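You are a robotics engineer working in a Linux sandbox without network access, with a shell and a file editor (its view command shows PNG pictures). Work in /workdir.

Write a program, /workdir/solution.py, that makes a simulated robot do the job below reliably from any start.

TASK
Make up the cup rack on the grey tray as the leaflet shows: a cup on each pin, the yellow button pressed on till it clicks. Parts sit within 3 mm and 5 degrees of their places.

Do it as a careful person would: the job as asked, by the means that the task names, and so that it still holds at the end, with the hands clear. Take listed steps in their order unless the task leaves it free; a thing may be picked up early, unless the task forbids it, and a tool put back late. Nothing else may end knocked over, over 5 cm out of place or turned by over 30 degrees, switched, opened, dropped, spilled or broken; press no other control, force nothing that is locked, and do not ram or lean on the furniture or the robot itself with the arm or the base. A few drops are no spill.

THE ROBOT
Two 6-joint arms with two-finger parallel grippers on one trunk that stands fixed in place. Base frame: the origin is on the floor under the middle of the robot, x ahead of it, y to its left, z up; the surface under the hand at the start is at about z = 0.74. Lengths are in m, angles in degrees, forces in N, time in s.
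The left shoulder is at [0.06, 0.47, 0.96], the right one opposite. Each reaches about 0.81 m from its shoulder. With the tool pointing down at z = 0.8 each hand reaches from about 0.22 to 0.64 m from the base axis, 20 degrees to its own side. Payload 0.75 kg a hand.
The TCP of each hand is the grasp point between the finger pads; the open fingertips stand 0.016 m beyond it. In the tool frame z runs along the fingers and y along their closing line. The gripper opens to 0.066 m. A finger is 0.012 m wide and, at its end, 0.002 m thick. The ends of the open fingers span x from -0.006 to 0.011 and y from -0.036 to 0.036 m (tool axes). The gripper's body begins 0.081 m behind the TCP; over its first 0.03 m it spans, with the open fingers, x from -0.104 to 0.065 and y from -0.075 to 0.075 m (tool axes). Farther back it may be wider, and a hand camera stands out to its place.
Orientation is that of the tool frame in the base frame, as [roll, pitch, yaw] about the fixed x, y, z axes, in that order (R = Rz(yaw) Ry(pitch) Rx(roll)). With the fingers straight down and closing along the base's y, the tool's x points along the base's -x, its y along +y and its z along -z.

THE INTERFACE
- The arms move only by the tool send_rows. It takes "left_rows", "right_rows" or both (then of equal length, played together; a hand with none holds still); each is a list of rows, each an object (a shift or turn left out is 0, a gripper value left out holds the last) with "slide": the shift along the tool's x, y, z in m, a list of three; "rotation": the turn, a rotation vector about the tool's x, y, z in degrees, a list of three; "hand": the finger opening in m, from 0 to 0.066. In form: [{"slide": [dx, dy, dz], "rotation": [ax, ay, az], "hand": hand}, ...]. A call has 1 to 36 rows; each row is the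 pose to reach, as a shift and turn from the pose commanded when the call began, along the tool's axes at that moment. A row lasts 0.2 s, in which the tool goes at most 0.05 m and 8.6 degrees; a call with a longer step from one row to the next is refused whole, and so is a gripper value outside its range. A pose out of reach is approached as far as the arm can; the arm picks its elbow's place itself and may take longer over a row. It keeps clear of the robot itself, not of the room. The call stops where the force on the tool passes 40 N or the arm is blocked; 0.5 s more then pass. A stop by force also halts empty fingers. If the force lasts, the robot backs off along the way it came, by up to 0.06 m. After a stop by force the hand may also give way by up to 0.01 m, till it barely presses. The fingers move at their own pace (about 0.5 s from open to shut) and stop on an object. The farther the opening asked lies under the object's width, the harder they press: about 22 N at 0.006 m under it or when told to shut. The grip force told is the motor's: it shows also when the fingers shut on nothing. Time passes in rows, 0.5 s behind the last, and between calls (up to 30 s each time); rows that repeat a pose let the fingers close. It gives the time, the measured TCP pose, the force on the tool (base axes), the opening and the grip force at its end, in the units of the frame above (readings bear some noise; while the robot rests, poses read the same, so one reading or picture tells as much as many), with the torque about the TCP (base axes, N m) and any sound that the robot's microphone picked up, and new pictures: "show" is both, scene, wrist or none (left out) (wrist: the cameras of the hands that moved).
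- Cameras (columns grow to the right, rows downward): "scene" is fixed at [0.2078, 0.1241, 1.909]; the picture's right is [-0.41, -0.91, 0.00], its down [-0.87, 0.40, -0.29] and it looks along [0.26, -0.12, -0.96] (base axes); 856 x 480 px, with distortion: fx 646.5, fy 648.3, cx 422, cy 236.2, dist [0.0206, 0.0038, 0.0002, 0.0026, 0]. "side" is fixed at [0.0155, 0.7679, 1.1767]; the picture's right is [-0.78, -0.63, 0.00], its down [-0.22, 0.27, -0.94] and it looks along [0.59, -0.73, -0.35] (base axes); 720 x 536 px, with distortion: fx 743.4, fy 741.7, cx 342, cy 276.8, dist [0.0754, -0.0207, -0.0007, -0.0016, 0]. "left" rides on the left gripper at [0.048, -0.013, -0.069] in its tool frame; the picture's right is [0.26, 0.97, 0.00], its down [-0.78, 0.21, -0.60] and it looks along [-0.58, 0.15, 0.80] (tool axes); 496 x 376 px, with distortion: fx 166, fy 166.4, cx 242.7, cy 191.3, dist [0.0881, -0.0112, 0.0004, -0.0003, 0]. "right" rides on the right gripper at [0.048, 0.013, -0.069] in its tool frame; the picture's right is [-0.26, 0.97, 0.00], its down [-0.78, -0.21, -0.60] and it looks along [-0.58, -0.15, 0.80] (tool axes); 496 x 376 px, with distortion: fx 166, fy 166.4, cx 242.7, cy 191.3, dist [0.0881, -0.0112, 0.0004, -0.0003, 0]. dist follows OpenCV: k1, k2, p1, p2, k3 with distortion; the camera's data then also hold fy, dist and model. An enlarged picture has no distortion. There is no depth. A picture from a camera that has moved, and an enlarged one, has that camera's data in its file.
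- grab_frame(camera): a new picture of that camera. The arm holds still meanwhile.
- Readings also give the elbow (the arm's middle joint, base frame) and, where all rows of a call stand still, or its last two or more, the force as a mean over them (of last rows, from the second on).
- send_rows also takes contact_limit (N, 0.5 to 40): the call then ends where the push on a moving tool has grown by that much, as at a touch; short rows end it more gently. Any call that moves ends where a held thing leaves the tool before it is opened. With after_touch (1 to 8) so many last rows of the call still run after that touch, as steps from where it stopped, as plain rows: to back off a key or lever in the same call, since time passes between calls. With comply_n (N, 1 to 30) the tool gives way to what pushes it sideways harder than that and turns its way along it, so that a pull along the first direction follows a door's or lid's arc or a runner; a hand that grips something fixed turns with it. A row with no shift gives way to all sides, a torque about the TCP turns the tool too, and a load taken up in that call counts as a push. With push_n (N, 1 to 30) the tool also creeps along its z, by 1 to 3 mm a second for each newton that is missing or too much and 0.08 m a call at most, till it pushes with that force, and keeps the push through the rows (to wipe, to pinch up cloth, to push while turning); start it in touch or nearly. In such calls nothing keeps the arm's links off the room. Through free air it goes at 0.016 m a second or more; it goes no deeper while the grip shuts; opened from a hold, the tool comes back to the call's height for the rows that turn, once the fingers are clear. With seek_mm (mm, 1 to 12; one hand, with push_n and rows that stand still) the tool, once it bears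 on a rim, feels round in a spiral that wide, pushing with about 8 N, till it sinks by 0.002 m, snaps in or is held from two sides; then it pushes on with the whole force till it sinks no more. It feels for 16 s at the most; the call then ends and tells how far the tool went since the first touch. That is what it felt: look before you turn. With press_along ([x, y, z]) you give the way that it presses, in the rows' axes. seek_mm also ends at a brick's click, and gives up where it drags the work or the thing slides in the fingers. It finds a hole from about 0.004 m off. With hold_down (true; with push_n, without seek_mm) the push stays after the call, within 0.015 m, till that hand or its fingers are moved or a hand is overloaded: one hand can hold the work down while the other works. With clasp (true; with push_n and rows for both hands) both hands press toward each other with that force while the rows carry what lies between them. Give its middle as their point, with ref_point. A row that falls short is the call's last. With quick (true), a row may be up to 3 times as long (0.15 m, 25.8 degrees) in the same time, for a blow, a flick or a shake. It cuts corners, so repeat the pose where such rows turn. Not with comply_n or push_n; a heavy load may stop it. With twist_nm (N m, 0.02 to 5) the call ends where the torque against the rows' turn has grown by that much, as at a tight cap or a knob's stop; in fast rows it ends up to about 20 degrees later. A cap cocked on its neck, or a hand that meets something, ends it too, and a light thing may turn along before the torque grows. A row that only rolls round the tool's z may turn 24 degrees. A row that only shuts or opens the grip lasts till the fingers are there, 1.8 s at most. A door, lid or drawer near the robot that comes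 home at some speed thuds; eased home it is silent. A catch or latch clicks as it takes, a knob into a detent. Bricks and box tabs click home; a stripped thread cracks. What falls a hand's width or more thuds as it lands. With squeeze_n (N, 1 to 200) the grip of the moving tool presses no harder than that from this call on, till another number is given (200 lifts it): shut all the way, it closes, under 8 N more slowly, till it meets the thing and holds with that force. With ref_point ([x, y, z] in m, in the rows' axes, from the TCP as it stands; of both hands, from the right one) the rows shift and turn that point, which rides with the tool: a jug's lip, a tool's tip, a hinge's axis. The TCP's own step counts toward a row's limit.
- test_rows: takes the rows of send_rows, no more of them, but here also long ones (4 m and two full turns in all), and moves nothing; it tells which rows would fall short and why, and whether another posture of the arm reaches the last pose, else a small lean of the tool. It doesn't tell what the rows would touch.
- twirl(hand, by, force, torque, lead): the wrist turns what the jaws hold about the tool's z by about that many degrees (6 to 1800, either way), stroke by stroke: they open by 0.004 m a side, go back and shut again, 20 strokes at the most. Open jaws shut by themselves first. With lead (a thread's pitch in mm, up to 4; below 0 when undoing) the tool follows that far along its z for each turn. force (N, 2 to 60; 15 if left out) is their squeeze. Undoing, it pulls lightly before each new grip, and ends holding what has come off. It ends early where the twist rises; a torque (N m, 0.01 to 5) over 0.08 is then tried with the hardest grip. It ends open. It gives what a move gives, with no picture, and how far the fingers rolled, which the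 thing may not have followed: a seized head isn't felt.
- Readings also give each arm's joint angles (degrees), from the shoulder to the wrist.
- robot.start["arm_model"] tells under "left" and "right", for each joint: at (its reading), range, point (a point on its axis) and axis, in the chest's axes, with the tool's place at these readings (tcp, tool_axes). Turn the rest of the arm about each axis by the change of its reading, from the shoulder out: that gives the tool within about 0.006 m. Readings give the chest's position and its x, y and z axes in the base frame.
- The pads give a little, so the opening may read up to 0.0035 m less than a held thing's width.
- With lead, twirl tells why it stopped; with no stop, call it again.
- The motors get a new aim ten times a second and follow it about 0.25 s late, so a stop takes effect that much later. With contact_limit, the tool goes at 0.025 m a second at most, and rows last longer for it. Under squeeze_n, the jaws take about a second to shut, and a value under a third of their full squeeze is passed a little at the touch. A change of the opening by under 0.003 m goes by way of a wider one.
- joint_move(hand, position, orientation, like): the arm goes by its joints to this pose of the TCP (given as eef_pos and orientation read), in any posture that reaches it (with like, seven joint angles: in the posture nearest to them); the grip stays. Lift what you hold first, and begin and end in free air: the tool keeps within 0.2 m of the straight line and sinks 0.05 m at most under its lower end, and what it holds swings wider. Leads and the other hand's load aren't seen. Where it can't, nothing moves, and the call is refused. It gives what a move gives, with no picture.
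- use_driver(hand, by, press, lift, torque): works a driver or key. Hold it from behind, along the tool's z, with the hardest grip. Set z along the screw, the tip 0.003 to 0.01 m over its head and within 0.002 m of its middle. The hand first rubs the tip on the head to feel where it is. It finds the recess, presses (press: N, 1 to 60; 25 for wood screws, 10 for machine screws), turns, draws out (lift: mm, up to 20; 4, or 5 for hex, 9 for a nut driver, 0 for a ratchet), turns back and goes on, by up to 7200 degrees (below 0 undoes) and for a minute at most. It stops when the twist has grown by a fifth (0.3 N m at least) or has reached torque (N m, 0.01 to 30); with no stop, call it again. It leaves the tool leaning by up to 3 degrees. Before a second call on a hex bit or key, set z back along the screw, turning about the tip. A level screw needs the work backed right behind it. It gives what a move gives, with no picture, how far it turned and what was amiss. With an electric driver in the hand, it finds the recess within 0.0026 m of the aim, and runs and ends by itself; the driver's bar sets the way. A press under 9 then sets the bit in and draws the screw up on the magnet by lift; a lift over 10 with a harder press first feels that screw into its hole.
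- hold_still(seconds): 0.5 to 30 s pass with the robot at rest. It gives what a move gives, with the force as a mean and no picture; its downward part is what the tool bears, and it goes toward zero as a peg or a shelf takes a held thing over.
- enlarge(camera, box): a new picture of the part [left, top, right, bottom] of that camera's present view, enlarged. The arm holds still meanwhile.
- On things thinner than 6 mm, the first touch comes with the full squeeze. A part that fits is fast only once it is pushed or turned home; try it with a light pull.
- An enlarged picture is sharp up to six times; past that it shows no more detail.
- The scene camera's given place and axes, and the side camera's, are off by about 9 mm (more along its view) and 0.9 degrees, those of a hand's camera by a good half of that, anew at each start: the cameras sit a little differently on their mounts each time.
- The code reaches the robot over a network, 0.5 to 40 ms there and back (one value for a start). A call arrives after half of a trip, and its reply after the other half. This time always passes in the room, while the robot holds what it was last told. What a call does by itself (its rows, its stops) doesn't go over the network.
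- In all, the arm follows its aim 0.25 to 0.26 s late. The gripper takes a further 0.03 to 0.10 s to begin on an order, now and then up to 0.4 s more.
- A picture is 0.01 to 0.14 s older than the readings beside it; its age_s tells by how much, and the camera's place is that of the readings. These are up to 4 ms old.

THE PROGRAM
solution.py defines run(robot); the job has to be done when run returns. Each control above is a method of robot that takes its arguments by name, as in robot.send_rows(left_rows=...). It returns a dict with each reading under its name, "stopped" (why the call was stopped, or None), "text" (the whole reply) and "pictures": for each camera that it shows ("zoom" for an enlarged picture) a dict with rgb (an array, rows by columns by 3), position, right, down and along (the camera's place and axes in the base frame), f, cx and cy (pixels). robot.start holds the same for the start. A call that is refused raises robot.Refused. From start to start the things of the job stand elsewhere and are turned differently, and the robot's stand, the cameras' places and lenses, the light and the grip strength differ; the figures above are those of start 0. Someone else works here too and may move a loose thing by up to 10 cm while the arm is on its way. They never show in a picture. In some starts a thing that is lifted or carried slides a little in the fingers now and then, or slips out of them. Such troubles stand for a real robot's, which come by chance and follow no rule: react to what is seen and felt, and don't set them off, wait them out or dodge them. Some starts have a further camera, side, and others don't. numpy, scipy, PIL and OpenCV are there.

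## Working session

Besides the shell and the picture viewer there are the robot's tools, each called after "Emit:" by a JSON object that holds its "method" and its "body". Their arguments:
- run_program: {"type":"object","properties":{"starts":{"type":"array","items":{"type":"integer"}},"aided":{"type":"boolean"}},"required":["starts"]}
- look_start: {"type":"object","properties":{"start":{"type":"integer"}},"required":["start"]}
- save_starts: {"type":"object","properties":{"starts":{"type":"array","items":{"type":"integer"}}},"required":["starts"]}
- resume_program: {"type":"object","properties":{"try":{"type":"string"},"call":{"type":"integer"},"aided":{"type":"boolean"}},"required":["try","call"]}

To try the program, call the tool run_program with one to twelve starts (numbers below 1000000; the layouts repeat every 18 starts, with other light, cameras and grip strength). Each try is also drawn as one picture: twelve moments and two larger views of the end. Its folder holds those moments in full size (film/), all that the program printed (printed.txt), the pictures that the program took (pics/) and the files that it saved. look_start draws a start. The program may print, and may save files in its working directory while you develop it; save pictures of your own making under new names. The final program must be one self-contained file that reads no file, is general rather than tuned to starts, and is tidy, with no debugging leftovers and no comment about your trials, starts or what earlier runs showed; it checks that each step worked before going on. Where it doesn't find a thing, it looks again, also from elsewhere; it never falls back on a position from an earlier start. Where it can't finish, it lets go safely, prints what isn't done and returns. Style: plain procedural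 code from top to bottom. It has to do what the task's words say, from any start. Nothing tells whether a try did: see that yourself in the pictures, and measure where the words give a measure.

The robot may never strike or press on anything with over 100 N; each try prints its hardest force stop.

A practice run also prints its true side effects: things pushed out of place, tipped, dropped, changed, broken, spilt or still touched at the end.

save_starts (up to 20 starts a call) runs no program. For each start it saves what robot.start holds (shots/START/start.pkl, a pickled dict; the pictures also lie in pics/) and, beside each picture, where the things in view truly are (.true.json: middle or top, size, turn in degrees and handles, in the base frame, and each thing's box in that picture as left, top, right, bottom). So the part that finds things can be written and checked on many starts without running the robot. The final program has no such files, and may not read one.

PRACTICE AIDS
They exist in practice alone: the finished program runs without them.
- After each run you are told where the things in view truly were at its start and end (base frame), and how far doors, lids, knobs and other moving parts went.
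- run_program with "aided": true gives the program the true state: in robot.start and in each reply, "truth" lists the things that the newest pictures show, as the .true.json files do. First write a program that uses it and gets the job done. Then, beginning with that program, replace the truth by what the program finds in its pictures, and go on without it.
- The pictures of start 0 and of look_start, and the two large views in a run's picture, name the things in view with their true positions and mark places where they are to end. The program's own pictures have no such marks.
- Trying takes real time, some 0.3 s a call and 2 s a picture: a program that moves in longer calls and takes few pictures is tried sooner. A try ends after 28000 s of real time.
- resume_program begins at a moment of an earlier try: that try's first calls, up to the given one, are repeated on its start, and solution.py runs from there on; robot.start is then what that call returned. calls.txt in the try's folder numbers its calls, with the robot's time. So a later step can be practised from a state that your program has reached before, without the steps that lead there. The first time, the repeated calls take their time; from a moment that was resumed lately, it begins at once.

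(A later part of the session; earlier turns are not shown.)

```bash
cd /workdir; awk '/>> try_plan.*name=cup 5.*seat pin 3/{f=1} f{print} /LOST \[.pin 1/{if(f) exit}' runs/053_start240/trace.txt | tail -42 | cut -c1-250
```

```text
[187 c419 827s]       err [-0.6  1.7  0.3] dq [-1.1  1.2 -2.6  7.6  2.3 -9.7] q [25. 21. 76.  5. 62. -7.] way [-1  1  1  1 -1 -1]
[187 c419 827s] << travel (True, 'right')
[188 c421 828s]   locate cup 5 0.79 step [ 0.4  0.3 -0.5  0.1 -0.   0. ] sd [0.1 0.1 0.2 0.2 0.3 1.5] cup 5:187/0.8
[189 c421 829s]   locate right 0.69 step [-0.3 -0.1  0.6  0.   0.   0.1] sd [0.8 0.9 0.4 0.1 0.1 0.1] tray:348/0.7 bar:263/0.7 block:157/0.9 button:55/0.7 pin 1:106/0.6 pin 2:133/0.7 cup 2:13/0.4 pin 3:303/0.7 cup 3:43/0.6 pin 4:109/0.6 cup 4:6/0.4 p
[189 c422 831s]     send_rows r {'n': 3} t634 [ 536.1 -231.6  983.8] F [1.4, -0.4, 2.3] w41.3 32.7   
[189 c422 831s]       err [ 1.3  0.8 -0.9] dq [ 0.7 -0.2  2.9 -1.3 -6.8  1.7] q [25. 21. 78.  4. 60. -6.] way [ 1  1  1 -1 -1  1]
[190 c424 833s]   locate cup 5 0.78 step [ 0.  -0.  -0.   0.  -0.1  0. ] sd [0.1 0.1 0.2 0.2 0.3 1.5] cup 5:187/0.8
[191 c424 834s]   locate right 0.69 step [-0.   0.  -0.2  0.   0.1 -0. ] sd [0.7 0.8 0.3 0.1 0.1 0.1] tray:344/0.7 bar:253/0.7 block:151/0.8 button:57/0.7 pin 1:108/0.6 pin 2:124/0.7 pin 3:242/0.7 cup 3:28/0.6 pin 4:114/0.6 pin 5:384/0.7
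[191 c425 835s]     send_rows r {'n': 2} t637 [ 535.6 -231.1  977.1] F [0.0, 0.8, 3.9] w41.3 32.7   
[191 c425 835s]       err [-0.1  1.   0.6] dq [ 0.7  0.8 -2.5  0.5  2.1  1.4] q [25. 22. 79.  4. 59. -6.] way [-1  1  1  1 -1 -1]
[191 c426 837s]       trim 1.0 -> 0.7 in 1 z 0.3
[191 c426 837s] << centre True
[191 c427 838s]     send_rows r {'n': 5} t639 [ 535.6 -232.8  961.7] F [-0.7, 1.8, 2.7] w41.3 33.2   
[191 c427 838s]       err [-0.3 -0.7  0.2] dq [-0.6 -0.  -0.7  0.4  2.1 -2.8] q [25. 22. 81.  4. 57. -7.] way [-1  1  1 -1 -1 -1]
[191 c428 840s]     send_rows r {'n': 5} t641 [ 536.7 -234.8  927.7] F [1.3, -0.2, 2.6] w41.3 33.2   
[191 c428 840s]       err [ 0.8 -2.6  0.2] dq [-1.2 -0.3 -0.2 -3.8  1.3 -2.2] q [25. 24. 85.  4. 51. -7.] way [-1  1  1 -1 -1 -1]
[191 c429 842s]       trim 2.5 -> 0.8 in 1 z -1.3
[192 c431 843s]   locate cup 5 0.72 step [-0.  -0.1 -0.1 -0.2  0.3  0. ] sd [0.1 0.1 0.2 0.1 0.1 1.5] cup 5:247/0.7
[193 c431 844s]   locate right 0.63 step [ 0.1  0.1 -0.1 -0.   0.1 -0. ] sd [0.8 0.8 0.4 0.1 0.1 0.2] tray:338/0.7 bar:193/0.6 block:140/0.7 button:58/0.6 pin 1:91/0.6 pin 2:122/0.6 pin 3:63/0.7 cup 3:9/0.6 pin 4:142/0.5 pin 5:319/0.7
[193 c432 848s]     send_rows r {'n': 5} t644 [ 534.1 -232.4  894.2] F [1.0, 0.8, 2.8] w41.3 32.1   
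[193 c432 848s]       err [-2.4  1.3  0.6] dq [ 1.4 -2.2  2.1  3.3  1.7 -4.9] q [25. 26. 88.  5. 45. -7.] way [ 1  1  1  1 -1 -1]
[193 c433 849s]       trim 2.6 -> 1.0 in 1 z -1.1
[194 c435 851s]   locate cup 5 0.73 step [-0.   0.   0.3  0.  -0.1  0. ] sd [0.2 0.1 0.1 0.1 0.2 1.5] cup 5:281/0.7
[195 c435 851s]   locate right 0.62 step [-0.  -0.1  0.5  0.  -0.1 -0. ] sd [0.8 0.8 0.4 0.1 0.1 0.2] tray:324/0.7 bar:189/0.6 block:140/0.8 button:60/0.6 pin 1:78/0.6 pin 2:89/0.5 pin 3:14/0.3 pin 4:110/0.6 pin 5:244/0.6
[195 c435 851s] << off_seat cup 5 4.8 [-0.7  0.2  4.7  0.1 -0. ]
[195 c435 851s] << lower (True, array([-0.7,  0.2,  4.7,  0.1, -0. ]))
[195 c436 854s]     send_rows r {'squeeze_n': 1, 'n': 2} t648 [ 535.3 -234.1  892.2] F [-0.4, 0.3, 1.4] w42.3 3.6   
[196 c438 856s]   locate cup 5 0.74 step [ 0.2  0.  -0.1  0.  -0.2 -0. ] sd [0.2 0.1 0.1 0.1 0.2 1.5] cup 5:287/0.7
[197 c438 857s]   locate right 0.63 step [ 0.  -0.   0.1  0.  -0.   0. ] sd [0.7 0.7 0.3 0.1 0.1 0.2] tray:322/0.7 bar:190/0.6 block:140/0.8 button:60/0.7 pin 1:79/0.6 pin 2:92/0.6 pin 3:14/0.3 pin 4:108/0.5 pin 5:244/0.6
[197 c438 857s] << plumb lean 0.3
[197 c439 861s]     send_rows r {'squeeze_n': 1, 'n': 2} t650 [ 535.2 -234.1  891.5] F [-0.7, 0.0, 2.1] w42.3 2.9   
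[197 c440 864s]     send_rows r {'n': 2} t651 [ 535.5 -235.5  891.5] F [-1.5, -1.4, 1.6] w46.3 0.0   
[197 c441 867s]     send_rows r {'squeeze_n': 200, 'n': 2} t652 [ 534.8 -235.2  891.2] F [-4.6, -1.6, 0.9] w54.7 0.0   
[197 c442 877s]     send_rows r {'n': 11} t655 [ 514.7 -247.   959.6] F [7.2, 4.2, -2.1] w54.7 0.0   
[197 c442 877s]       err [ 1.7 -1.2  2.9] dq [-2.7 -1.2 -3.3  1.9  1.9  1.6] q [25. 17. 89.  5. 53. -7.] way [-1 -1 -1  1  1 -1]
[198 c444 880s]   locate right 0.43 step [ 1.1  0.3  0.9 -0.1 -0.   0.1] sd [0.7 0.7 0.4 0.1 0.1 0.1] tray:396/0.7 bar:272/0.5 block:178/0.8 button:49/0.7 pin 1:101/0.2 pin 2:111/0.4 pin 3:37/0.2 cup 3:35/0.5 pin 4:96/0.4 pin 5:306/0.2 cup 5:246/0.1
[199 c444 883s]   locate right 0.43 step [ 2.4  0.8  0.7  0.  -0.3  0.1] sd [0.8 0.8 0.4 0.1 0.1 0.2] tray:398/0.7 bar:271/0.4 block:178/0.8 button:49/0.7 pin 1:101/0.2 pin 2:109/0.4 pin 3:72/0.1 cup 3:35/0.5 pin 4:95/0.4 pin 5:307/0.3 cup 5:246/0.1
[199 c444 883s] << try_plan (True, 'cup 5')
[199 c445 913s]     send_rows r {'n': 30} t666 [ 160.8 -782.8 1072.3] F [2.1, -5.8, 0.8] w54.7 0.0   
[199 c445 913s]       err [0.1 5.  2.7] dq [  4.7 -11.4   6.5  -3.6   0.9   6.9] q [-74. -13. 103.   3.  80.  -3.] way [-1 -1  1 -1  1  1]
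[199 c445 913s] << travel (True, 'right')
[200 c448 918s] == survey tray:205/0.75 leaflet:166/0.81 block:123/0.82 cup 1:40/0.84 cup 2:37/0.88 cup 3:38/0.82 cup 4:32/0.77 cup 5:118/0.31!! pin 1:193/0.12!! pin 2:185/0.74 pin 3:186/0.24!! pin 4:182/0.73 pin 5:188/0.38 button:123/0.74 pin 1:184/
```

```bash
cd /workdir; cat src/c_fit.py
```

```text
# ---------------------------------------------------------------- fitting shapes to pictures
# BODIES holds everything that has a pose: parts, hands, fingers and cameras. A body's pose
# is given in the frame of its parent, or in the room's if it has none.

BODIES = {}


def add_body(name, kind, frame, parent=None):
    BODIES[name] = {"kind": kind, "pose": frame, "parent": parent}


def lineage(name):
    return [] if name is None else [name] + lineage(BODIES[name]["parent"])


def where(name):
    body = BODIES[name]
    return body["pose"] if body["parent"] is None else where(body["parent"]) @ body["pose"]


def attach(name, parent, frame=None):
    """Lets a body ride on another, from the pose in the room that it has or is given."""
    frame = where(name) if frame is None else frame
    BODIES[name].update(parent=parent, pose=frame if parent is None else inverse(where(parent)) @ frame)


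def poses_of(names):
    return {name: BODIES[name]["pose"] for name in names}


def set_poses(poses):
    for name, frame in poses.items():
        BODIES[name]["pose"] = frame


def with_riders(name):
    return [other for other in BODIES if name in lineage(other)]


def named(kind):
    return [name for name, body in BODIES.items() if body["kind"] == kind]


def camera_pose(picture):
    left, _, right = np.linalg.svd(np.c_[picture["right"], picture["down"], picture["along"]])
    return pose(picture["position"], left @ right)


def make_view(picture, camera):
    """A picture made ready for fitting; camera names the body that took it."""
    image = cv2.GaussianBlur(picture["rgb"].astype(np.float32), (0, 0), 0.7)
    image *= 110 / max(np.percentile(image, 80), 25)
    return {"image": image, "camera": camera, "size": np.array(image.shape[1::-1]),
            "f": np.array([picture["f"], picture.get("fy", picture["f"])]),
            "centre": np.array([picture["cx"], picture["cy"]]), "dist": picture.get("dist", np.zeros(5))}


def project(view, points):
    """Pixels of points given in the camera's frame; far outside for those that it cannot see."""
    flat = points[..., :2] / np.maximum(points[..., 2:], 1e-4)
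    x, y = flat[..., 0], flat[..., 1]
    r2 = np.minimum(x * x + y * y, 4.0)
    k1, k2, p1, p2, k3 = view["dist"]
    bent = flat * (1 + r2 * (k1 + r2 * (k2 + r2 * k3)))[..., None]
    bent += np.stack([2 * p1 * x * y + p2 * (r2 + 2 * x * x), p1 * (r2 + 2 * y * y) + 2 * p2 * x * y], -1) \
        * (r2 < 4.0)[..., None]
    return np.clip(bent * view["f"] + view["centre"], -9999, 9999)


def in_picture(view, pixels, border=3):
    return ((pixels > border) & (pixels < view["size"] - 1 - border)).all(-1)


def colours(image, pixels):
    flat = pixels.reshape(-1, 2).astype(np.float32)
    flat = np.vstack([flat, np.zeros((-len(flat) % 512, 2), np.float32)]).reshape(-1, 512, 2)
    found = cv2.remap(image, flat, None, cv2.INTER_LINEAR, borderMode=cv2.BORDER_REPLICATE)
    return found.reshape(-1, *image.shape[2:])[:pixels.size // 2].reshape(pixels.shape[:-1] + image.shape[2:])


def edges_seen_from(kind, eye):
    """The edges of a shape that face an eye, outlines included, in the shape's frame."""
    form = SHAPES[kind]
    rows = [form["edges"]]
    reach = max(length(eye[:2]), 1e-6)
    for r0, z0, r1, z1 in form["flanks"]:
        slope = (r0 - r1) / (z1 - z0)
        cosine = (r0 * MM - slope * (eye[2] - z0 * MM)) / reach
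        if abs(cosine) < 0.95:
            for sign in (1, -1):
                angle = np.arctan2(eye[1], eye[0]) + sign * np.arccos(cosine)
                out = np.array([np.cos(angle), np.sin(angle), 0])
                rows.append(line(r0 * out + z0 * UP, r1 * out + z1 * UP, unit(eye), spacing=2))
    rows = np.vstack(rows)
    toward = unit(eye - rows[:, :3])
    return rows[np.maximum((toward * rows[:, 6:9]).sum(1), (toward * rows[:, 9:12]).sum(1)) > 0.08]


def hidden(camera, points, owner):
    """Which points of the room lie behind some body, or within a hair of the outline of another."""
    out = np.zeros(len(points), bool)
    eye = where(camera)[:3, 3]
    for name, body in BODIES.items():
        if body["kind"] not in SHAPES or name == BODIES[camera]["parent"]:
            continue
        into = inverse(where(name))
        start = carry(into, eye)
        rays = carry(into, points) - start
        span = length(rays)
        grow = -0.4 * MM if name == owner else 1.5 * MM if name[:4] in ("left", "righ") else 0.3 * MM
        short = 1 - (0 if name == owner else 2.5 * MM) / span
        for part in SHAPES[body["kind"]]["solids"]:
            along = np.clip(rays @ (part["middle"] - start) / span ** 2, 0, 1)
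            near = np.flatnonzero(~out & (length(start + along[:, None] * rays - part["middle"])
                                          < part["radius"] + 2 * MM))
            if len(near) == 0:
                continue
            planes = part["planes"]
            rate = rays[near] @ planes[:, :3].T
            rate[rate == 0] = 1e-12
            cross = (grow - planes[:, 3] - planes[:, :3] @ start) / rate
            enter = np.where(rate < 0, cross, 0).max(1)
            leave = np.where(rate > 0, cross, 1).min(1)
            out[near] = enter < np.minimum(leave, short[near])
    return out


def samples(view, name):
    """The edge rows of a body that a view should show, thinned to one in about three pixels."""
    frame, camera = where(name), where(view["camera"])
    rows = edges_seen_from(BODIES[name]["kind"], carry(inverse(frame), camera[:3, 3]))
    into = inverse(camera) @ frame
    pixels = project(view, carry(into, rows[:, :3]))
    apart = length(project(view, carry(into, rows[:, :3] + rows[:, 3:6] * rows[:, 16:])) - pixels)
    stride = np.clip(np.floor(3 / (apart + 1e-6)), 1, 4)
    rows[:, 15] *= np.minimum(apart * stride / 3, 1.5)
    rows = rows[in_picture(view, pixels) & (np.arange(len(rows)) % stride == 0)]
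    return rows[~hidden(view["camera"], carry(frame, rows[:, :3]), name)]


def in_image(view, into, rows):
    """Camera points, pixels, unit normals and the side that should be brighter, for edge rows."""
    points = carry(into, rows[:, :3])
    pixels = project(view, points)
    along = unit(project(view, points + 2e-4 * rows[:, 3:6] @ into[:3, :3].T) - pixels)
    normals = np.c_[-along[:, 1], along[:, 0]]
    brighter = project(view, points + 2e-4 * rows[:, 12:15] @ into[:3, :3].T) - pixels
    return points, pixels, normals, np.sign((brighter * normals).sum(1))


def find_edges(view, pixels, normals, signs, reach):
    """How far along each normal the likeliest edge lies, and how clear it is (0 to 1)."""
    count = int(np.ceil(reach * 1.5)) + 2
    steps = np.arange(-count, count + 1)
    along = np.c_[normals[:, 1], -normals[:, 0]]
    grid = pixels[:, None] + steps[:, None] * normals[:, None]
    profile = sum(colours(view["image"], grid + side * along[:, None]) for side in (-1, 0, 1)) / 3
    slope = (profile[:, 2:] - profile[:, :-2]) / 2
    strength = length(slope) / np.sqrt(3) * np.sqrt(60 / (profile[:, 1:-1].mean(2) + 10))
    inner = strength[:, 1:-1]
    peak = (inner >= strength[:, :-2]) & (inner > strength[:, 2:])
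    peak &= slope[:, 1:-1].sum(2) * signs[:, None] >= 0
    clear = np.clip(inner - 0.7, 0, None)
    clear = peak * clear / (clear + 2.5)
    best = (clear * np.exp(-0.5 * (steps[2:-2] / reach) ** 2)).argmax(1)
    index = np.arange(len(best))
    before, at, after = (strength[index, best + k] for k in range(3))
    offset = steps[2:-2][best] + np.clip(0.5 * (before - after) / np.minimum(before - 2 * at + after, -1e-6), -1, 1)
    return offset, clear[index, best] * in_picture(view, pixels + offset[:, None] * normals, 2)


def slack(shift, angle):
    """How far a pose may be off, as a covariance: mm and degrees, one figure or one for each axis."""
    return np.diag((np.r_[np.broadcast_to(shift, 3) * MM, np.radians(np.broadcast_to(angle, 3))] + 1e-6) ** 2)


def slack_about(name, frame, spread):
    """A body's slack, where it is known for shifts and turns in another frame of the room."""
    local = inverse(frame) @ where(name)
    back = local[:3, :3].T
    change = np.block([[back, back @ np.cross(np.eye(3), local[:3, 3]).T], [np.zeros((3, 3)), back]])
    return change @ spread @ change.T


def edge_terms(view, name, rows, target, normals, free):
    """The pixel errors of a body's edges and how they change with the poses of the free bodies."""
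    camera = where(view["camera"])
    room = carry(where(name), rows[:, :3])
    points = carry(inverse(camera), room)
    pull = normals * view["f"] / points[:, 2:]
    pull = np.c_[pull, -(pull * points[:, :2]).sum(1) / points[:, 2]] @ camera[:3, :3].T
    jacobian = np.zeros((len(rows), 6 * len(free)))
    for k, body in enumerate(free):
        sign = (body in lineage(name)) - (body in lineage(view["camera"]))
        if sign:
            frame = where(body)
            jacobian[:, 6 * k:6 * k + 6] = sign * np.c_[pull @ frame[:3, :3],
                                                        np.cross(room - frame[:3, 3], pull) @ frame[:3, :3]]
    return ((project(view, points) - target) * normals).sum(1), jacobian


def fit(views, names, free, reaches=(4, 3, 2, 1.5, 1.5), anchors=None):
    """Moves the free bodies, within their slack, till the edges of the named ones match the views.

    Gives for each named body the weight of its edges that should show and the share that was found,
    and the slack that remains for the first free body.
    """
    anchors = {name: (anchors or {}).get(name, BODIES[name]["pose"]) for name in free}
    hessian = stiffness = np.linalg.inv(block_diag(*free.values())) if free else np.eye(6)
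    for number, reach in enumerate(reaches):
        if number % 3 == 0:
            sets = [(view, name, samples(view, name)) for view in views for name in names]
            sets = [entry for entry in sets if len(entry[2])]
        found = []
        for view, name, rows in sets:
            _, pixels, normals, signs = in_image(view, inverse(where(view["camera"])) @ where(name), rows)
            offset, clear = find_edges(view, pixels, normals, signs, reach)
            found.append((view, name, rows, pixels + offset[:, None] * normals, normals, clear))
        for _ in range(2 if free else 0):
            hessian = stiffness.copy()
            gradient = stiffness @ np.concatenate([untwist(inverse(anchors[n]) @ BODIES[n]["pose"]) for n in free])
            for view, name, rows, target, normals, clear in found:
                error, jacobian = edge_terms(view, name, rows, target, normals, free)
                weight = 0.5 * rows[:, 15] * clear / (1 + (error / (0.6 * reach)) ** 2) ** 2 / max(0.5 * reach, 1)
                hessian += jacobian.T @ (jacobian * weight[:, None])
                gradient += jacobian.T @ (weight * error)
            for name, step in zip(free, np.linalg.solve(hessian, -gradient).reshape(-1, 6)):
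                BODIES[name]["pose"] = BODIES[name]["pose"] @ twist(step)
    totals = {name: np.zeros(2) for name in names}
    for view, name, rows, target, normals, clear in found:
        error = edge_terms(view, name, rows, target, normals, {})[0]
        totals[name] += rows[:, 15].sum(), rows[:, 15] @ (np.minimum(2 * clear, 1) * np.exp(-(error / 1.3) ** 2))
    matches = {name: (shown, matched / max(shown, 1e-6)) for name, (shown, matched) in totals.items()}
    return matches, np.linalg.inv(hessian)[:6, :6]


def overall(matches):
    shown, share = np.reshape(list(matches.values()), (-1, 2)).T
    return np.sqrt(shown) @ share / (np.sqrt(shown).sum() + 0.2)


def edge_maps(view, blur):
    """For each of twelve directions, how near a clear edge lies that brightens that way."""
    if ("maps", blur) not in view:
        image = view["image"]
        across, down = (cv2.Sobel(image, -1, *order, scale=1 / 8) for order in ((1, 0), (0, 1)))
        size = np.sqrt((across ** 2 + down ** 2).mean(2) * 60 / (image.mean(2) + 10))
        angle = np.arctan2(down.sum(2), across.sum(2))
        clear = np.clip(size - 0.9, 0, None)
        clear = clear / (clear + 2.5) * (size / (cv2.dilate(size, np.ones((3, 3))) + 1e-6)) ** 2
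        disc = cv2.getStructuringElement(cv2.MORPH_ELLIPSE, (2 * blur - 1, 2 * blur - 1))
        maps = np.array([cv2.GaussianBlur(cv2.dilate(clear * np.clip(np.cos(angle - k * np.pi / 6), 0, 1) ** 8, disc),
                                          (0, 0), 0.5 * blur) for k in range(12)], np.float32)
        view["maps", blur] = np.concatenate([maps, np.maximum(maps, np.roll(maps, 6, 0))])
    return view["maps", blur]


def edge_scores(view, pixels, normals, signs, weights, blur):
    """The mean edge match of each set of pixels; the last axis but one runs along a set."""
    normals = normals * np.where(signs < 0, -1, 1)[..., None]
    layer = np.round(np.arctan2(normals[..., 1], normals[..., 0]) * 6 / np.pi).astype(int) % 12 + 12 * (signs == 0)
    spots = np.clip(np.round(pixels).astype(int), 0, view["size"] - 1)
    match = edge_maps(view, blur)[layer, spots[..., 1], spots[..., 0]] * in_picture(view, pixels, 1)
    return (match * weights).sum(-1) / weights.sum(-1)


def search(view, names, body, spread, count, tries):
    """The likeliest distinct poses of a body that may be off by the given slack."""
    camera, frame = inverse(where(view["camera"])), where(body)
    sets = [(name, samples(view, name)) for name in names]
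    seen = [in_image(view, camera @ where(name), rows) + (rows[:, 15],) for name, rows in sets if len(rows)]
    if not seen:
        return []
    columns = [np.concatenate(column) for column in zip(*seen)]
    points, first, normals, signs, weights = (column[::len(column) // 200 + 1] for column in columns)
    root = np.linalg.cholesky(spread).T

    def rate(steps, blur):
        moves = twist(steps @ root)
        moves = camera @ frame @ (inverse(moves) if body in lineage(view["camera"]) else moves) @ inverse(camera @ frame)
        pixels = project(view, carry(moves.astype(np.float32), points.astype(np.float32)))
        return edge_scores(view, pixels, normals, signs, weights, blur) - 0.002 * (steps ** 2).sum(1), pixels

    shift = np.median(length(rate(RANDOM.normal(size=(30, 6)), 2)[1] - first))
    blur = 2 if shift < 7 else 4
    steps = RANDOM.normal(size=(tries, 6)) * RANDOM.choice((0.6, 1, 1.5), (tries, 1))
    scores, pixels = map(np.concatenate, zip(*[rate(part, blur) for part in np.array_split(steps, tries // 1000 + 1)]))
    seeds = []
    for _ in range(3 * count):
        top = scores.argmax()
        step = steps[top]
        scores[length(pixels[:, ::8] - pixels[top, ::8]).mean(1) < 1.5 * blur] = -1
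        for size, sharp in ((0.4, blur), (0.2, 2), (0.1, 2)):
            near = step + np.vstack([np.zeros(6), size * RANDOM.normal(size=(120, 6))])
            rating, spots = rate(near, sharp)
            step = near[rating.argmax()]
        seeds.append((rating.max(), step, spots[rating.argmax()]))
    best = []
    for _, step, spots in sorted(seeds, key=lambda seed: -seed[0]):
        if all(length(spots - other).mean() > 2 for _, other in best):
            best.append((BODIES[body]["pose"] @ twist(step @ root), spots))
    return [frame for frame, _ in best[:count]]


def locate(views, names, free, enough=0.7, count=2, tries=2000, stray=None):
    """Like fit, but where that matches poorly, the first free body and a stray one are sought farther off."""
    anchors = poses_of(free)
    first = next(iter(free))
    strays = [name for name in names if stray in free and stray in lineage(name)]

    def attempt(poses):
        set_poses(poses)
        matches, left = fit(views, names, free, anchors=anchors)
        steps = {name: untwist(inverse(anchors[name]) @ BODIES[name]["pose"]) for name in (first, stray) if name in free}
        cost = sum(0.002 * step @ np.linalg.solve(free[name], step) for name, step in steps.items())
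        return {"rating": overall(matches) - cost, "matches": matches, "left": left, "poses": poses_of(free)}

    def seek(body, shown, poses):
        set_poses(poses)
        return [attempt({**poses, body: seed}) for seed in search(views[0], shown, body, free[body], count, tries)]

    results = [attempt(anchors)]
    if results[0]["rating"] < enough:
        results += seek(first, names, anchors)
    if strays and overall({name: max(results, key=itemgetter("rating"))["matches"][name] for name in strays}) < 0.7:
        results.sort(key=lambda result: -overall({n: m for n, m in result["matches"].items() if n not in strays}))
        results += seek(stray, strays, {**results[0]["poses"], stray: anchors[stray]})
    best = max(results, key=itemgetter("rating"))
    set_poses(best["poses"])
    return best["matches"], best["left"]
```

```bash
cd /workdir; python3 dev/t40.py 053_start227 all | cut -c1-200; python3 dev/t40.py 053_start231 all | cut -c1-200; nproc; free -g | head -2
```

```text
053_start227
   look 132 r cup 5 pin tilt 0 z832 cup tilt 1 true [  0.   0. 113.] est [  2.    0.4 113.3] est tilt 0.9 err(toward cam,side,z) [ 2.  -0.2 -0.3]
   look 134 r cup 5 pin tilt 0 z832 cup tilt 1 true [-1. -1. 98.] est [ 0.3 -0.4 98.6] est tilt 0.3 err(toward cam,side,z) [ 1.4  0.2 -0.6]
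   look 136 r cup 5 pin tilt 0 z832 cup tilt 0 true [-2. -1. 40.] est [ 0.1  0.2 39.6] est tilt 0.4 err(toward cam,side,z) [2.4 0.6 0.4]
   look 138 r cup 5 pin tilt 1 z833 cup tilt 1 true [-2. -1.  7.] est [-1.  -0.8  6.3] est tilt 0.3 err(toward cam,side,z) [ 1.  -0.1  0.7]
   look 140 r cup 5 pin tilt 0 z832 cup tilt 1 true [-1.  1.  6.] est [0.5 1.  4.7] est tilt 0.6 err(toward cam,side,z) [ 1.5 -0.4  1.3]
   rest 141 r cup 5 pin tilt 0 z832 cup tilt 0 true [-1.  1.  0.] est [ 0. -0. -0.] est tilt 0.0 err(toward cam,side,z) [ 0.6 -1.3  0. ]
   look 158 r cup 2 pin tilt 0 z832 cup tilt 1 true [  4.  -3. 112.] est [  4.4  -2.  112.1] est tilt 0.9 err(toward cam,side,z) [ 1.1 -0.1 -0.1]
   look 160 r cup 2 pin tilt 0 z832 cup tilt 1 true [-2.  1. 98.] est [-1.1  2.1 97.6] est tilt 0.3 err(toward cam,side,z) [ 1.4 -0.3  0.4]
   look 162 r cup 2 pin tilt 0 z833 cup tilt 0 true [ 0. -2. 40.] est [ 0.5 -1.2 39.4] est tilt 0.2 err(toward cam,side,z) [ 0.9 -0.2  0.6]
   look 164 r cup 2 pin tilt 0 z832 cup tilt 1 true [-1. -2.  7.] est [-0.1 -0.7  7.1] est tilt 0.4 err(toward cam,side,z) [ 1.5 -0.4 -0.1]
   look 166 r cup 2 pin tilt 0 z833 cup tilt 1 true [-2. -1.  5.] est [-1.3 -0.3  4.2] est tilt 1.5 err(toward cam,side,z) [ 0.9 -0.4  0.8]
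   look 168 r cup 2 pin tilt 0 z832 cup tilt 2 true [ 0. -1.  5.] est [ 0.4 -0.   4.2] est tilt 1.9 err(toward cam,side,z) [ 1.1 -0.   0.8]
   rest 170 r cup 2 pin tilt 2 z833 cup tilt 2 true [-1.  2.  0.] est [-0. -0. -0.] est tilt 0.0 err(toward cam,side,z) [-1.6 -1.6  0. ]
053_start231
   look 116 r cup 3 pin tilt 0 z832 cup tilt 1 true [  1.   1. 111.] est [  2.3   1.4 110.7] est tilt 0.4 err(toward cam,side,z) [1.3 0.  0.3]
   look 118 r cup 3 pin tilt 0 z832 cup tilt 0 true [-1.  0. 99.] est [ 0.2  0.3 99.2] est tilt 0.1 err(toward cam,side,z) [ 1.3 -0.1 -0.2]
   look 120 r cup 3 pin tilt 0 z832 cup tilt 0 true [-1.  0. 41.] est [ 0.2  0.  39.8] est tilt 0.2 err(toward cam,side,z) [ 1.2 -0.4  1.2]
   look 122 r cup 3 pin tilt 0 z832 cup tilt 0 true [-2.  0.  6.] est [-0.2 -0.4  5.6] est tilt 0.2 err(toward cam,side,z) [ 1.6 -1.   0.4]
   look 124 r cup 3 pin tilt 0 z832 cup tilt 0 true [-2.  0.  6.] est [-0.3 -0.3  5.3] est tilt 0.2 err(toward cam,side,z) [ 1.6 -0.8  0.7]
   rest 125 r cup 3 pin tilt 0 z832 cup tilt 0 true [-1. -1.  0.] est [ 0. -0. -0.] est tilt 0.0 err(toward cam,side,z) [1.3 0.6 0. ]
   look 143 r cup 2 pin tilt 0 z832 cup tilt 0 true [  3.  -4. 110.] est [  3.9  -2.6 109.2] est tilt 0.1 err(toward cam,side,z) [ 1.6 -0.5  0.8]
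   look 145 r cup 2 pin tilt 0 z832 cup tilt 1 true [ 0. -2. 99.] est [ 1.  -0.9 97.8] est tilt 0.3 err(toward cam,side,z) [ 1.4 -0.6  1.2]
   look 147 r cup 2 pin tilt 0 z832 cup tilt 0 true [ 0. -1. 37.] est [ 1.1  0.3 36.5] est tilt 0.5 err(toward cam,side,z) [ 1.5 -0.6  0.5]
   look 149 r cup 2 pin tilt 0 z832 cup tilt 0 true [-1. -1.  6.] est [-0.5  0.7  5.1] est tilt 0.4 err(toward cam,side,z) [1.8 0.1 0.9]
   look 151 r cup 2 pin tilt 0 z832 cup tilt 0 true [-1. -1.  6.] est [-0.6  0.5  4.8] est tilt 0.4 err(toward cam,side,z) [1.6 0.1 1.2]
   rest 152 r cup 2 pin tilt 0 z832 cup tilt 0 true [-1. -1.  0.] est [-0. -0. -0.] est tilt 0.0 err(toward cam,side,z) [ 1.3 -0.7  0. ]
   look 158 l cup 1 pin tilt 0 z832 cup tilt 0 true [ -4.  -4. 110.] est [ -2.   -1.9 112. ] est tilt 0.2 err(toward cam,side,z) [ 0.2  2.8 -2. ]
   look 160 l cup 1 pin tilt 0 z832 cup tilt 0 true [-2. -4. 94.] est [-0.9 -1.6 95.8] est tilt 0.2 err(toward cam,side,z) [-0.7  2.6 -1.8]
   look 162 l cup 1 pin tilt 0 z833 cup tilt 0 true [-2. -1. 39.] est [-1.7  1.7 40. ] est tilt 0.5 err(toward cam,side,z) [-1.6  2.3 -1. ]
   look 165 l cup 1 pin tilt 1 z833 cup tilt 1 true [ 0. -2.  1.] est [ 0.4 -0.8  1.7] est tilt 0.2 err(toward cam,side,z) [-0.5  1.1 -0.7]
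   look 167 l cup 1 pin tilt 1 z833 cup tilt 1 true [ 0. -2.  1.] est [ 0.2 -2.1  1.4] est tilt 0.6 err(toward cam,side,z) [ 0.2  0.1 -0.4]
   look 169 l cup 1 pin tilt 0 z832 cup tilt 0 true [-1. -1.  0.] est [ 0.2 -1.6 -0.1] est tilt 0.2 err(toward cam,side,z) [1.4 0.3 0.1]
   look 171 l cup 1 pin tilt 1 z833 cup tilt 1 true [-1. -1.  0.] est [ 0.1 -0.7  0. ] est tilt 0.8 err(toward cam,side,z) [ 0.6  0.9 -0. ]
   rest 172 l cup 1 pin tilt 0 z832 cup tilt 0 true [-1. -1.  0.] est [-0. -0. -0.] est tilt 0.0 err(toward cam,side,z) [-0.   1.4  0. ]
   look 178 l cup 4 pin tilt 0 z832 cup tilt 0 true [ -2.  -3. 100.] est [-1.5 -3.7 98.7] est tilt 0.5 err(toward cam,side,z) [ 0.7 -0.4  1.3]
   look 180 l cup 4 pin tilt 0 z832 cup tilt 1 true [ 2.  2. 98.] est [ 2.7  1.2 96.5] est tilt 0.2 err(toward cam,side,z) [ 1.  -0.4  1.5]
   look 182 l cup 4 pin tilt 0 z832 cup tilt 0 true [-1.  1. 39.] est [-0.1  0.5 38. ] est tilt 0.2 err(toward cam,side,z) [ 1. -0.  1.]
   look 184 l cup 4 pin tilt 0 z832 cup tilt 1 true [-1.  1.  7.] est [-0.7  0.9  6.1] est tilt 0.3 err(toward cam,side,z) [0.3 0.1 0.9]
   look 186 l cup 4 pin tilt 0 z833 cup tilt 0 true [-2.  1.  5.] est [-1.1  0.7  4.2] est tilt 0.3 err(toward cam,side,z) [1.  0.2 0.8]
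   look 188 l cup 4 pin tilt 0 z832 cup tilt 1 true [-1.  0.  3.] est [-0.7  0.2  1.4] est tilt 1.2 err(toward cam,side,z) [0.2 0.4 1.6]
   rest 189 l cup 4 pin tilt 0 z832 cup tilt 0 true [-1.  1.  0.] est [ 0. -0. -0.] est tilt 0.0 err(toward cam,side,z) [ 1.4 -0.3  0. ]
   look 195 l cup 5 pin tilt 0 z832 cup tilt 1 true [  1.   1. 102.] est [  0.1   1.8 103.8] est tilt 1.3 err(toward cam,side,z) [-1.2 -0.2 -1.8]
   look 197 l cup 5 pin tilt 0 z832 cup tilt 0 true [ 1. -1. 92.] est [ 0.2  0.3 94.2] est tilt 0.4 err(toward cam,side,z) [-1.6  0.2 -2.2]
   look 199 l cup 5 pin tilt 0 z832 cup tilt 1 true [ 0. -1. 40.] est [ 0.9 -2.8 39.8] est tilt 0.3 err(toward cam,side,z) [ 1.9 -0.5  0.2]
   look 201 l cup 5 pin tilt 0 z833 cup tilt 1 true [0. 1. 7.] est [ 0.5 -0.5  6.9] est tilt 0.2 err(toward cam,side,z) [ 1.4 -0.6  0.1]
   look 203 l cup 5 pin tilt 0 z833 cup tilt 1 true [-1.  1.  4.] est [ 0.2 -0.1  3.3] est tilt 0.3 err(toward cam,side,z) [1.6 0.2 0.7]
   rest 204 l cup 5 pin tilt 0 z832 cup tilt 0 true [-1.  1.  0.] est [-0. -0. -0.] est tilt 0.0 err(toward cam,side,z) [1.4 0.2 0. ]
2
               total        used        free      shared  buff/cache   available
Mem:               3           0           3           0           0           3
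```

```bash
cd /workdir; for r in 047 048 049 050 051 052; do echo == $r; grep '##' runs/${r}_start222/trace.txt | cut -c1-210 | head -24; done
```

```text
== 047
== 048
== 049
[0 c3 8s] ## pushed (0, 3) 766.5 w0.0 g38,10,61/0/-90 m37,69,32/0/-46 m37,39,32/0/-55 m37,9,32/0/-69 m37,79,32/0/-64 m36,51,33/2/-30 r37,9,69/0/-90 t35,53,63/2/-119
[0 c6 21s] ## open 770.4 w5.5 g40,10,61/0/-91 m38,70,33/0/-55 m40,38,33/2/-58 m40,14,38/4/-103 m40,75,34/4/-103 m47,47,34/6/-13 r40,9,69/1/-91 t51,45,65/5/48
[0 c9 38s] ## off 774.4 w6.1 g40,14,61/0/-90 m39,79,33/5/11 m43,44,33/3/-17 m40,11,33/3/-147 m39,79,33/4/-102 m39,53,33/1/-102 r40,13,69/0/-90 t37,52,64/1/-92
[0 c11 45s] ## off 775.9 w5.2 g38,14,61/0/-90 m35,71,33/4/10 m42,47,34/5/56 m39,10,33/4/167 m43,80,33/4/-101 m44,52,34/5/-168 r39,14,69/0/-90 t48,50,64/5/-76
[0 c13 52s] ## off 777.5 w5.7 g39,13,61/0/-90 m46,71,34/7/34 m39,47,34/5/105 m35,13,34/3/-145 m39,77,34/4/-124 m41,52,33/2/-157 r39,12,70/2/-90 t41,50,64/3/-101
[0 c15 59s] ## off 779.1 w5.4 g37,12,61/0/-90 m36,76,34/4/-34 m33,40,33/3/78 m34,12,33/3/-178 m38,80,33/2/-107 m42,49,33/5/-146 r37,12,69/0/-90 t45,47,64/5/110
[0 c17 66s] ## off 780.7 w5.6 g38,14,61/0/-91 m36,75,33/0/-36 m38,51,34/6/56 m38,9,34/5/145 m38,89,34/4/-102 m38,57,33/2/-101 r38,15,69/0/-91 t36,58,63/2/-74
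[0 c19 73s] ## off 782.3 w5.6 g37,11,61/0/-91 m33,69,33/3/-57 m37,41,33/0/86 m39,8,33/2/169 m35,81,34/2/-143 m41,46,33/4/-103 r37,10,69/0/-90 t42,45,64/5/175
[0 c21 80s] ## off 783.8 w4.8 g37,11,61/0/-91 m40,72,34/3/-104 m40,46,34/5/-6 m38,12,35/1/144 m48,81,35/9/-169 m43,52,36/3/-124 r37,12,70/3/-91 t44,50,67/3/-166
[0 c23 87s] ## off 785.4 w5.3 g39,12,61/0/-91 m41,71,33/3/-103 m37,46,33/4/-15 m37,10,33/1/146 m41,81,33/2/-102 m38,49,33/2/-124 r38,11,69/0/-90 t36,47,63/2/-87
== 050
[0 c3 6s] ## pushed (0, 3) 766.5 w0.0 g38,10,61/0/-90 m37,69,32/0/-46 m37,39,32/0/-55 m37,9,32/0/-69 m37,79,32/0/-64 m36,51,33/2/-30 r37,9,69/0/-90 t34,53,63/2/-119
[0 c6 13s] ## open 770.5 w0.9 g38,10,61/0/-90 m37,69,32/0/-46 m37,39,32/0/-55 m37,9,32/0/-69 m37,79,32/0/-64 m37,49,32/0/-30 r37,9,69/0/-90 t37,50,63/0/-119
[0 c10 20s] ## pushed (3, 0) 774.8 w0.0 g38,10,61/0/-90 m37,69,32/0/-46 m37,39,32/0/-55 m37,9,32/0/-69 m37,79,32/0/-64 m38,48,33/1/-30 r37,9,69/0/-90 t39,46,63/2/-118
[0 c13 25s] ## open 778.3 w0.8 g38,10,61/0/-90 m37,69,32/0/-46 m37,39,32/0/-55 m37,9,32/0/-69 m37,79,32/0/-64 m37,49,32/0/-30 r37,9,69/0/-90 t38,47,63/0/-118
[0 c17 32s] ## pushed (0, -4) 783.1 w0.0 g38,10,61/0/-90 m37,69,32/0/-46 m37,39,32/0/-55 m37,9,32/0/-69 m37,79,32/0/-64 m38,49,33/0/-30 r37,9,69/0/-90 t37,47,63/1/-118
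[0 c20 36s] ## open 786.6 w0.8 g38,10,61/0/-90 m37,69,32/0/-46 m37,39,32/0/-55 m37,9,32/0/-69 m37,79,32/0/-64 m37,49,32/0/-30 r37,9,69/0/-90 t37,47,63/0/-118
[0 c24 42s] ## pushed (-4, 0) 790.5 w0.0 g38,10,61/0/-90 m37,69,32/0/-46 m37,39,32/0/-55 m37,9,32/0/-69 m37,79,32/0/-64 m37,49,33/0/-30 r37,9,69/0/-90 t35,48,63/0/-118
[0 c27 47s] ## open 794.5 w0.9 g38,10,61/0/-90 m37,69,32/0/-46 m37,39,32/0/-55 m37,9,32/0/-69 m37,79,32/0/-64 m37,49,32/0/-30 r37,9,69/0/-90 t36,48,63/0/-118
[0 c31 55s] ## pushed (4, 4) 799.3 w0.0 g38,10,61/0/-90 m37,69,32/0/-46 m37,39,32/0/-55 m37,9,32/0/-69 m37,79,32/0/-64 m38,49,33/0/-30 r37,9,69/0/-90 t39,48,63/1/-118
[0 c34 62s] ## open 803.7 w0.8 g38,10,61/0/-90 m37,69,32/0/-46 m37,39,32/0/-55 m37,9,32/0/-69 m37,79,32/0/-64 m37,49,32/0/-30 r37,9,69/0/-90 t39,49,63/0/-118
[0 c38 69s] ## pushed (-5, -5) 808.4 w0.0 g38,10,61/0/-90 m37,69,32/0/-46 m37,39,32/0/-55 m37,9,32/0/-69 m37,79,32/0/-64 m37,48,33/1/-30 r37,9,69/0/-90 t36,46,63/1/-117
[0 c41 73s] ## open 811.6 w0.8 g38,10,61/0/-90 m37,69,32/0/-46 m37,39,32/0/-55 m37,9,32/0/-69 m37,79,32/0/-64 m37,49,32/0/-30 r37,9,69/0/-90 t37,47,63/0/-117
[0 c45 80s] ## pushed (6, 0) 815.7 w0.0 g38,10,61/0/-90 m37,69,32/0/-46 m37,39,32/0/-55 m37,9,32/0/-69 m37,79,32/0/-64 m39,48,33/2/-31 r37,9,69/0/-90 t41,46,63/2/-118
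[0 c48 92s] ## open 818.9 w5.4 g40,11,61/0/-89 m43,68,35/3/-10 m44,37,34/4/47 m39,10,34/2/-119 m39,80,36/1/-148 m41,53,34/3/-55 r40,11,70/2/-89 t41,53,64/3/30
[0 c51 107s] ## gripped 822.1 w6.5 g42,13,61/0/-90 m45,76,34/4/-56 m48,43,36/5/57 m43,13,33/1/-144 m45,81,33/3/169 m40,52,33/0/102 r42,12,69/0/-90 t39,50,65/1/15
[0 c53 116s] ## gripped 823.6 w6.5 g42,10,61/0/-89 m46,73,36/2/-78 m43,40,34/1/57 m40,14,34/3/-102 m42,76,34/5/125 m40,50,33/1/115 r42,11,69/1/-89 t39,50,65/0/15
[0 c55 124s] ## gripped 825.2 w6.8 g41,9,61/0/-89 m42,65,34/3/-101 m42,42,33/3/82 m41,12,33/3/170 m39,79,33/1/102 m39,48,33/1/26 r41,9,69/0/-89 t38,49,66/0/15
[0 c58 138s] ## press -4 828.1 w6.0 g39,9,61/0/-89 m43,71,34/2/-33 m38,38,34/3/79 m42,14,33/5/-145 m32,81,34/5/65 m35,50,33/0/-29 r39,10,69/0/-89 t36,50,64/0/17
[0 c60 146s] ## press -4 829.7 w6.3 g39,9,61/0/-88 m43,71,33/2/-31 m45,37,33/4/35 m42,5,33/5/-100 m37,73,33/5/106 m34,50,33/2/-15 r39,9,69/0/-88 t34,49,65/1/16
[0 c63 160s] ## press -8 832.4 w7.1 g40,6,61/0/-89 m41,68,33/3/-100 m41,42,33/6/10 m39,2,33/4/171 m33,79,34/5/145 m36,46,33/1/-14 r40,6,69/0/-89 t35,47,63/1/12
[0 c65 168s] ## press -8 834.0 w6.4 g43,2,61/0/-90 m44,58,33/3/-103 m39,26,33/5/-34 m44,7,33/6/-126 m42,67,34/4/147 m49,39,33/5/11 r44,1,69/0/-90 t53,37,64/5/-6
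[0 c68 178s] ## press -14 836.3 w6.0 g47,99,61/0/-92 m38,54,36/7/-126 m48,34,34/5/-13 m46,99,35/2/-86 m55,70,39/5/78 m56,36,37/5/-17 r47,0,70/0/-92 t57,35,69/5/127
[0 c70 185s] ## press -14 837.9 w5.3 g47,99,61/0/-92 m43,65,35/6/-128 m46,31,33/3/4 m50,94,34/5/-121 m48,68,34/1/97 m51,42,35/4/-46 r48,98,70/0/-92 t51,43,67/4/-173
[0 c73 199s] ## press -20 841.3 w5.1 g49,97,61/0/-92 m51,57,34/8/-149 m54,26,34/8/-37 m56,96,34/7/-103 m59,65,34/7/33 m63,38,34/8/-13 r49,97,70/3/-92 t68,39,64/8/-30
== 051
[0 c0 0s] ## start [537.6  56.  887.9] aim-q [ 21.8 -87.7 -33.1   0.    4.4  15. ] lag [  0.2 156.8  18.6  50.6 -33.2 -27.3] way [ 1.  1.  1. -1. -1. -1.] [3.5, -3.7, 2.3] 32.7
[0 c1 4s] ## still [537.6  56.1 887.5] aim-q [ 18.1 -95.2 -21.9   1.5  -9.4  11.1] lag [  0.2 156.8  18.6  50.6 -33.2 -27.3] way [ 1.  1.  1. -1. -1. -1.] [3.8, -3.5, 1.5] 32.6
[0 c2 7s] ## still [537.4  56.4 887.3] aim-q [ 18.6 -87.5 -40.3  -4.    1.7  23.7] lag [  0.2 156.8  18.6  50.6 -33.2 -27.3] way [ 1.  1.  1. -1. -1. -1.] [2.6, -2.7, 1.6] 33.1
[0 c3 10s] ## still [537.4  56.5 886.9] aim-q [ 17.8 -88.2 -46.9  -3.3   8.9  22.3] lag [  0.2 156.8  18.6  50.6 -33.2 -27.3] way [ 1.  1.  1. -1. -1. -1.] [2.4, -2.4, 1.8] 33.0
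[0 c4 12s] ## rows [537.4  56.4 886.6] aim-q [ 18.7 -98.3 -30.8  -4.4  -7.   24.3] lag [  0.2 156.8  18.6  50.6 -33.2 -27.3] way [ 1.  1.  1. -1. -1. -1.] [1.0, -2.0, 1.5] 33.1
[0 c5 14s] ## rows [537.4  56.4 886.5] aim-q [ 18.7 -98.9 -31.7  -4.4  -5.5  24.2] lag [  0.2 156.8  18.6  50.6 -33.2 -27.3] way [ 1.  1.  1. -1. -1. -1.] [1.7, -2.2, 1.7] 33.2
[0 c6 16s] ## 10 [537.9  57.3 886.2] aim-q [ 17.9 -95.5 -43.2 -38.2   2.8  17.5] lag [  0.2 156.8  18.6  50.6 -33.2 -27.3] way [ 1.  1.  1. -1. -1. -1.] [-3.2, 2.6, 1.3] 10.5
[0 c7 18s] ## 10 771.6 w0.0 g38,10,61/0/-90 m37,69,32/0/-46 m37,39,32/0/-55 m37,9,32/0/-69 m37,79,32/0/-64 m36,51,33/2/-30 r37,9,69/0/-90 t36,52,66/1/-118
[0 c8 21s] ## light [537.8  57.6 885.1] aim-q [ 16.2 -95.2 -65.3 -36.5  24.5  14.2] lag [  0.2 156.8  18.6  50.6 -33.2 -27.3] way [ 1.  1.  1. -1. -1. -1.] [-1.1, -0.4, 1.5] 3.1
[0 c9 22s] ## light 772.6 w0.0 g38,10,61/0/-90 m37,69,32/0/-46 m37,39,32/0/-55 m37,9,32/0/-69 m37,79,32/0/-64 m37,50,33/1/-30 r37,9,69/0/-90 t36,52,65/1/-118
[0 c10 26s] ## still [537.7  57.6 884.9] aim-q [ 16.8 -94.5 -70.6 -36.8  29.1  14.9] lag [  0.2 156.8  18.6  50.6 -33.2 -27.3] way [ 1.  1.  1. -1. -1. -1.] [-1.2, 1.0, 0.1] 3.6
[0 c11 30s] ## still [537.7  57.6 884.8] aim-q [ 16.8 -95.1 -71.5 -36.7  30.6  14.8] lag [  0.2 156.8  18.6  50.6 -33.2 -27.3] way [ 1.  1.  1. -1. -1. -1.] [-0.9, 1.0, 1.0] 3.7
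[0 c12 33s] ## relaxed [536.8  58.  883.1] aim-q [  0.7 -85.5 -15.2 -44.2  35.3  32.5] lag [  0.2 156.8  18.6  50.6 -33.2 -27.3] way [ 0.  1.  1. -0. -0. -0.] [4.5, -3.9, 3.6] 3.4
[0 c13 36s] ## still [536.7  58.  883. ] aim-q [ -2.3 -84.5 -19.2 -29.5  37.8  20.5] lag [  0.2 156.8  18.6  50.6 -33.2 -27.3] way [ 0.  1.  1. -0. -0. -0.] [4.0, -3.9, 3.2] 3.4
[0 c14 40s] ## still [536.6  58.  883. ] aim-q [  0.  -82.4 -23.2 -36.3  40.2  35.8] lag [  0.2 156.8  18.6  50.6 -33.2 -27.3] way [ 0.  1.  1. -0. -0. -0.] [3.4, -3.1, 3.5] 3.6
== 052
[4 c9 18s] ## plumbed pin 0 [0. 0. 1.] cup 2 [-1.  0.  3.] est [-0.3 -0.5  2.5] calls 9
[15 c37 72s] ## plumbed pin 0 [0. 0. 1.] cup 0 [-1.  2.  4.] est [0.1 0.9 2.5] calls 37
[26 c67 131s] ## plumbed pin 1 [0. 1. 1.] cup 1 [-2.  2.  3.] est [-1.4  1.5  0.8] calls 67
[37 c94 186s] ## plumbed pin 0 [0. 0. 1.] cup 0 [-2.  1.  6.] est [-0.5  0.1  5.1] calls 94
[48 c126 253s] ## plumbed pin 1 [-1.  1.  1.] cup 1 [-3.  1.  3.] est [-1.4  0.4  1.3] calls 126
[59 c152 308s] ## plumbed pin 0 [0. 1. 1.] cup 0 [-1.  2.  6.] est [-0.4  0.9  5. ] calls 152
[70 c179 364s] ## plumbed pin 0 [0. 0. 1.] cup 1 [-2.  1.  6.] est [-1.1 -0.4  4.4] calls 179
[73 c186 400s] ## no lower
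```

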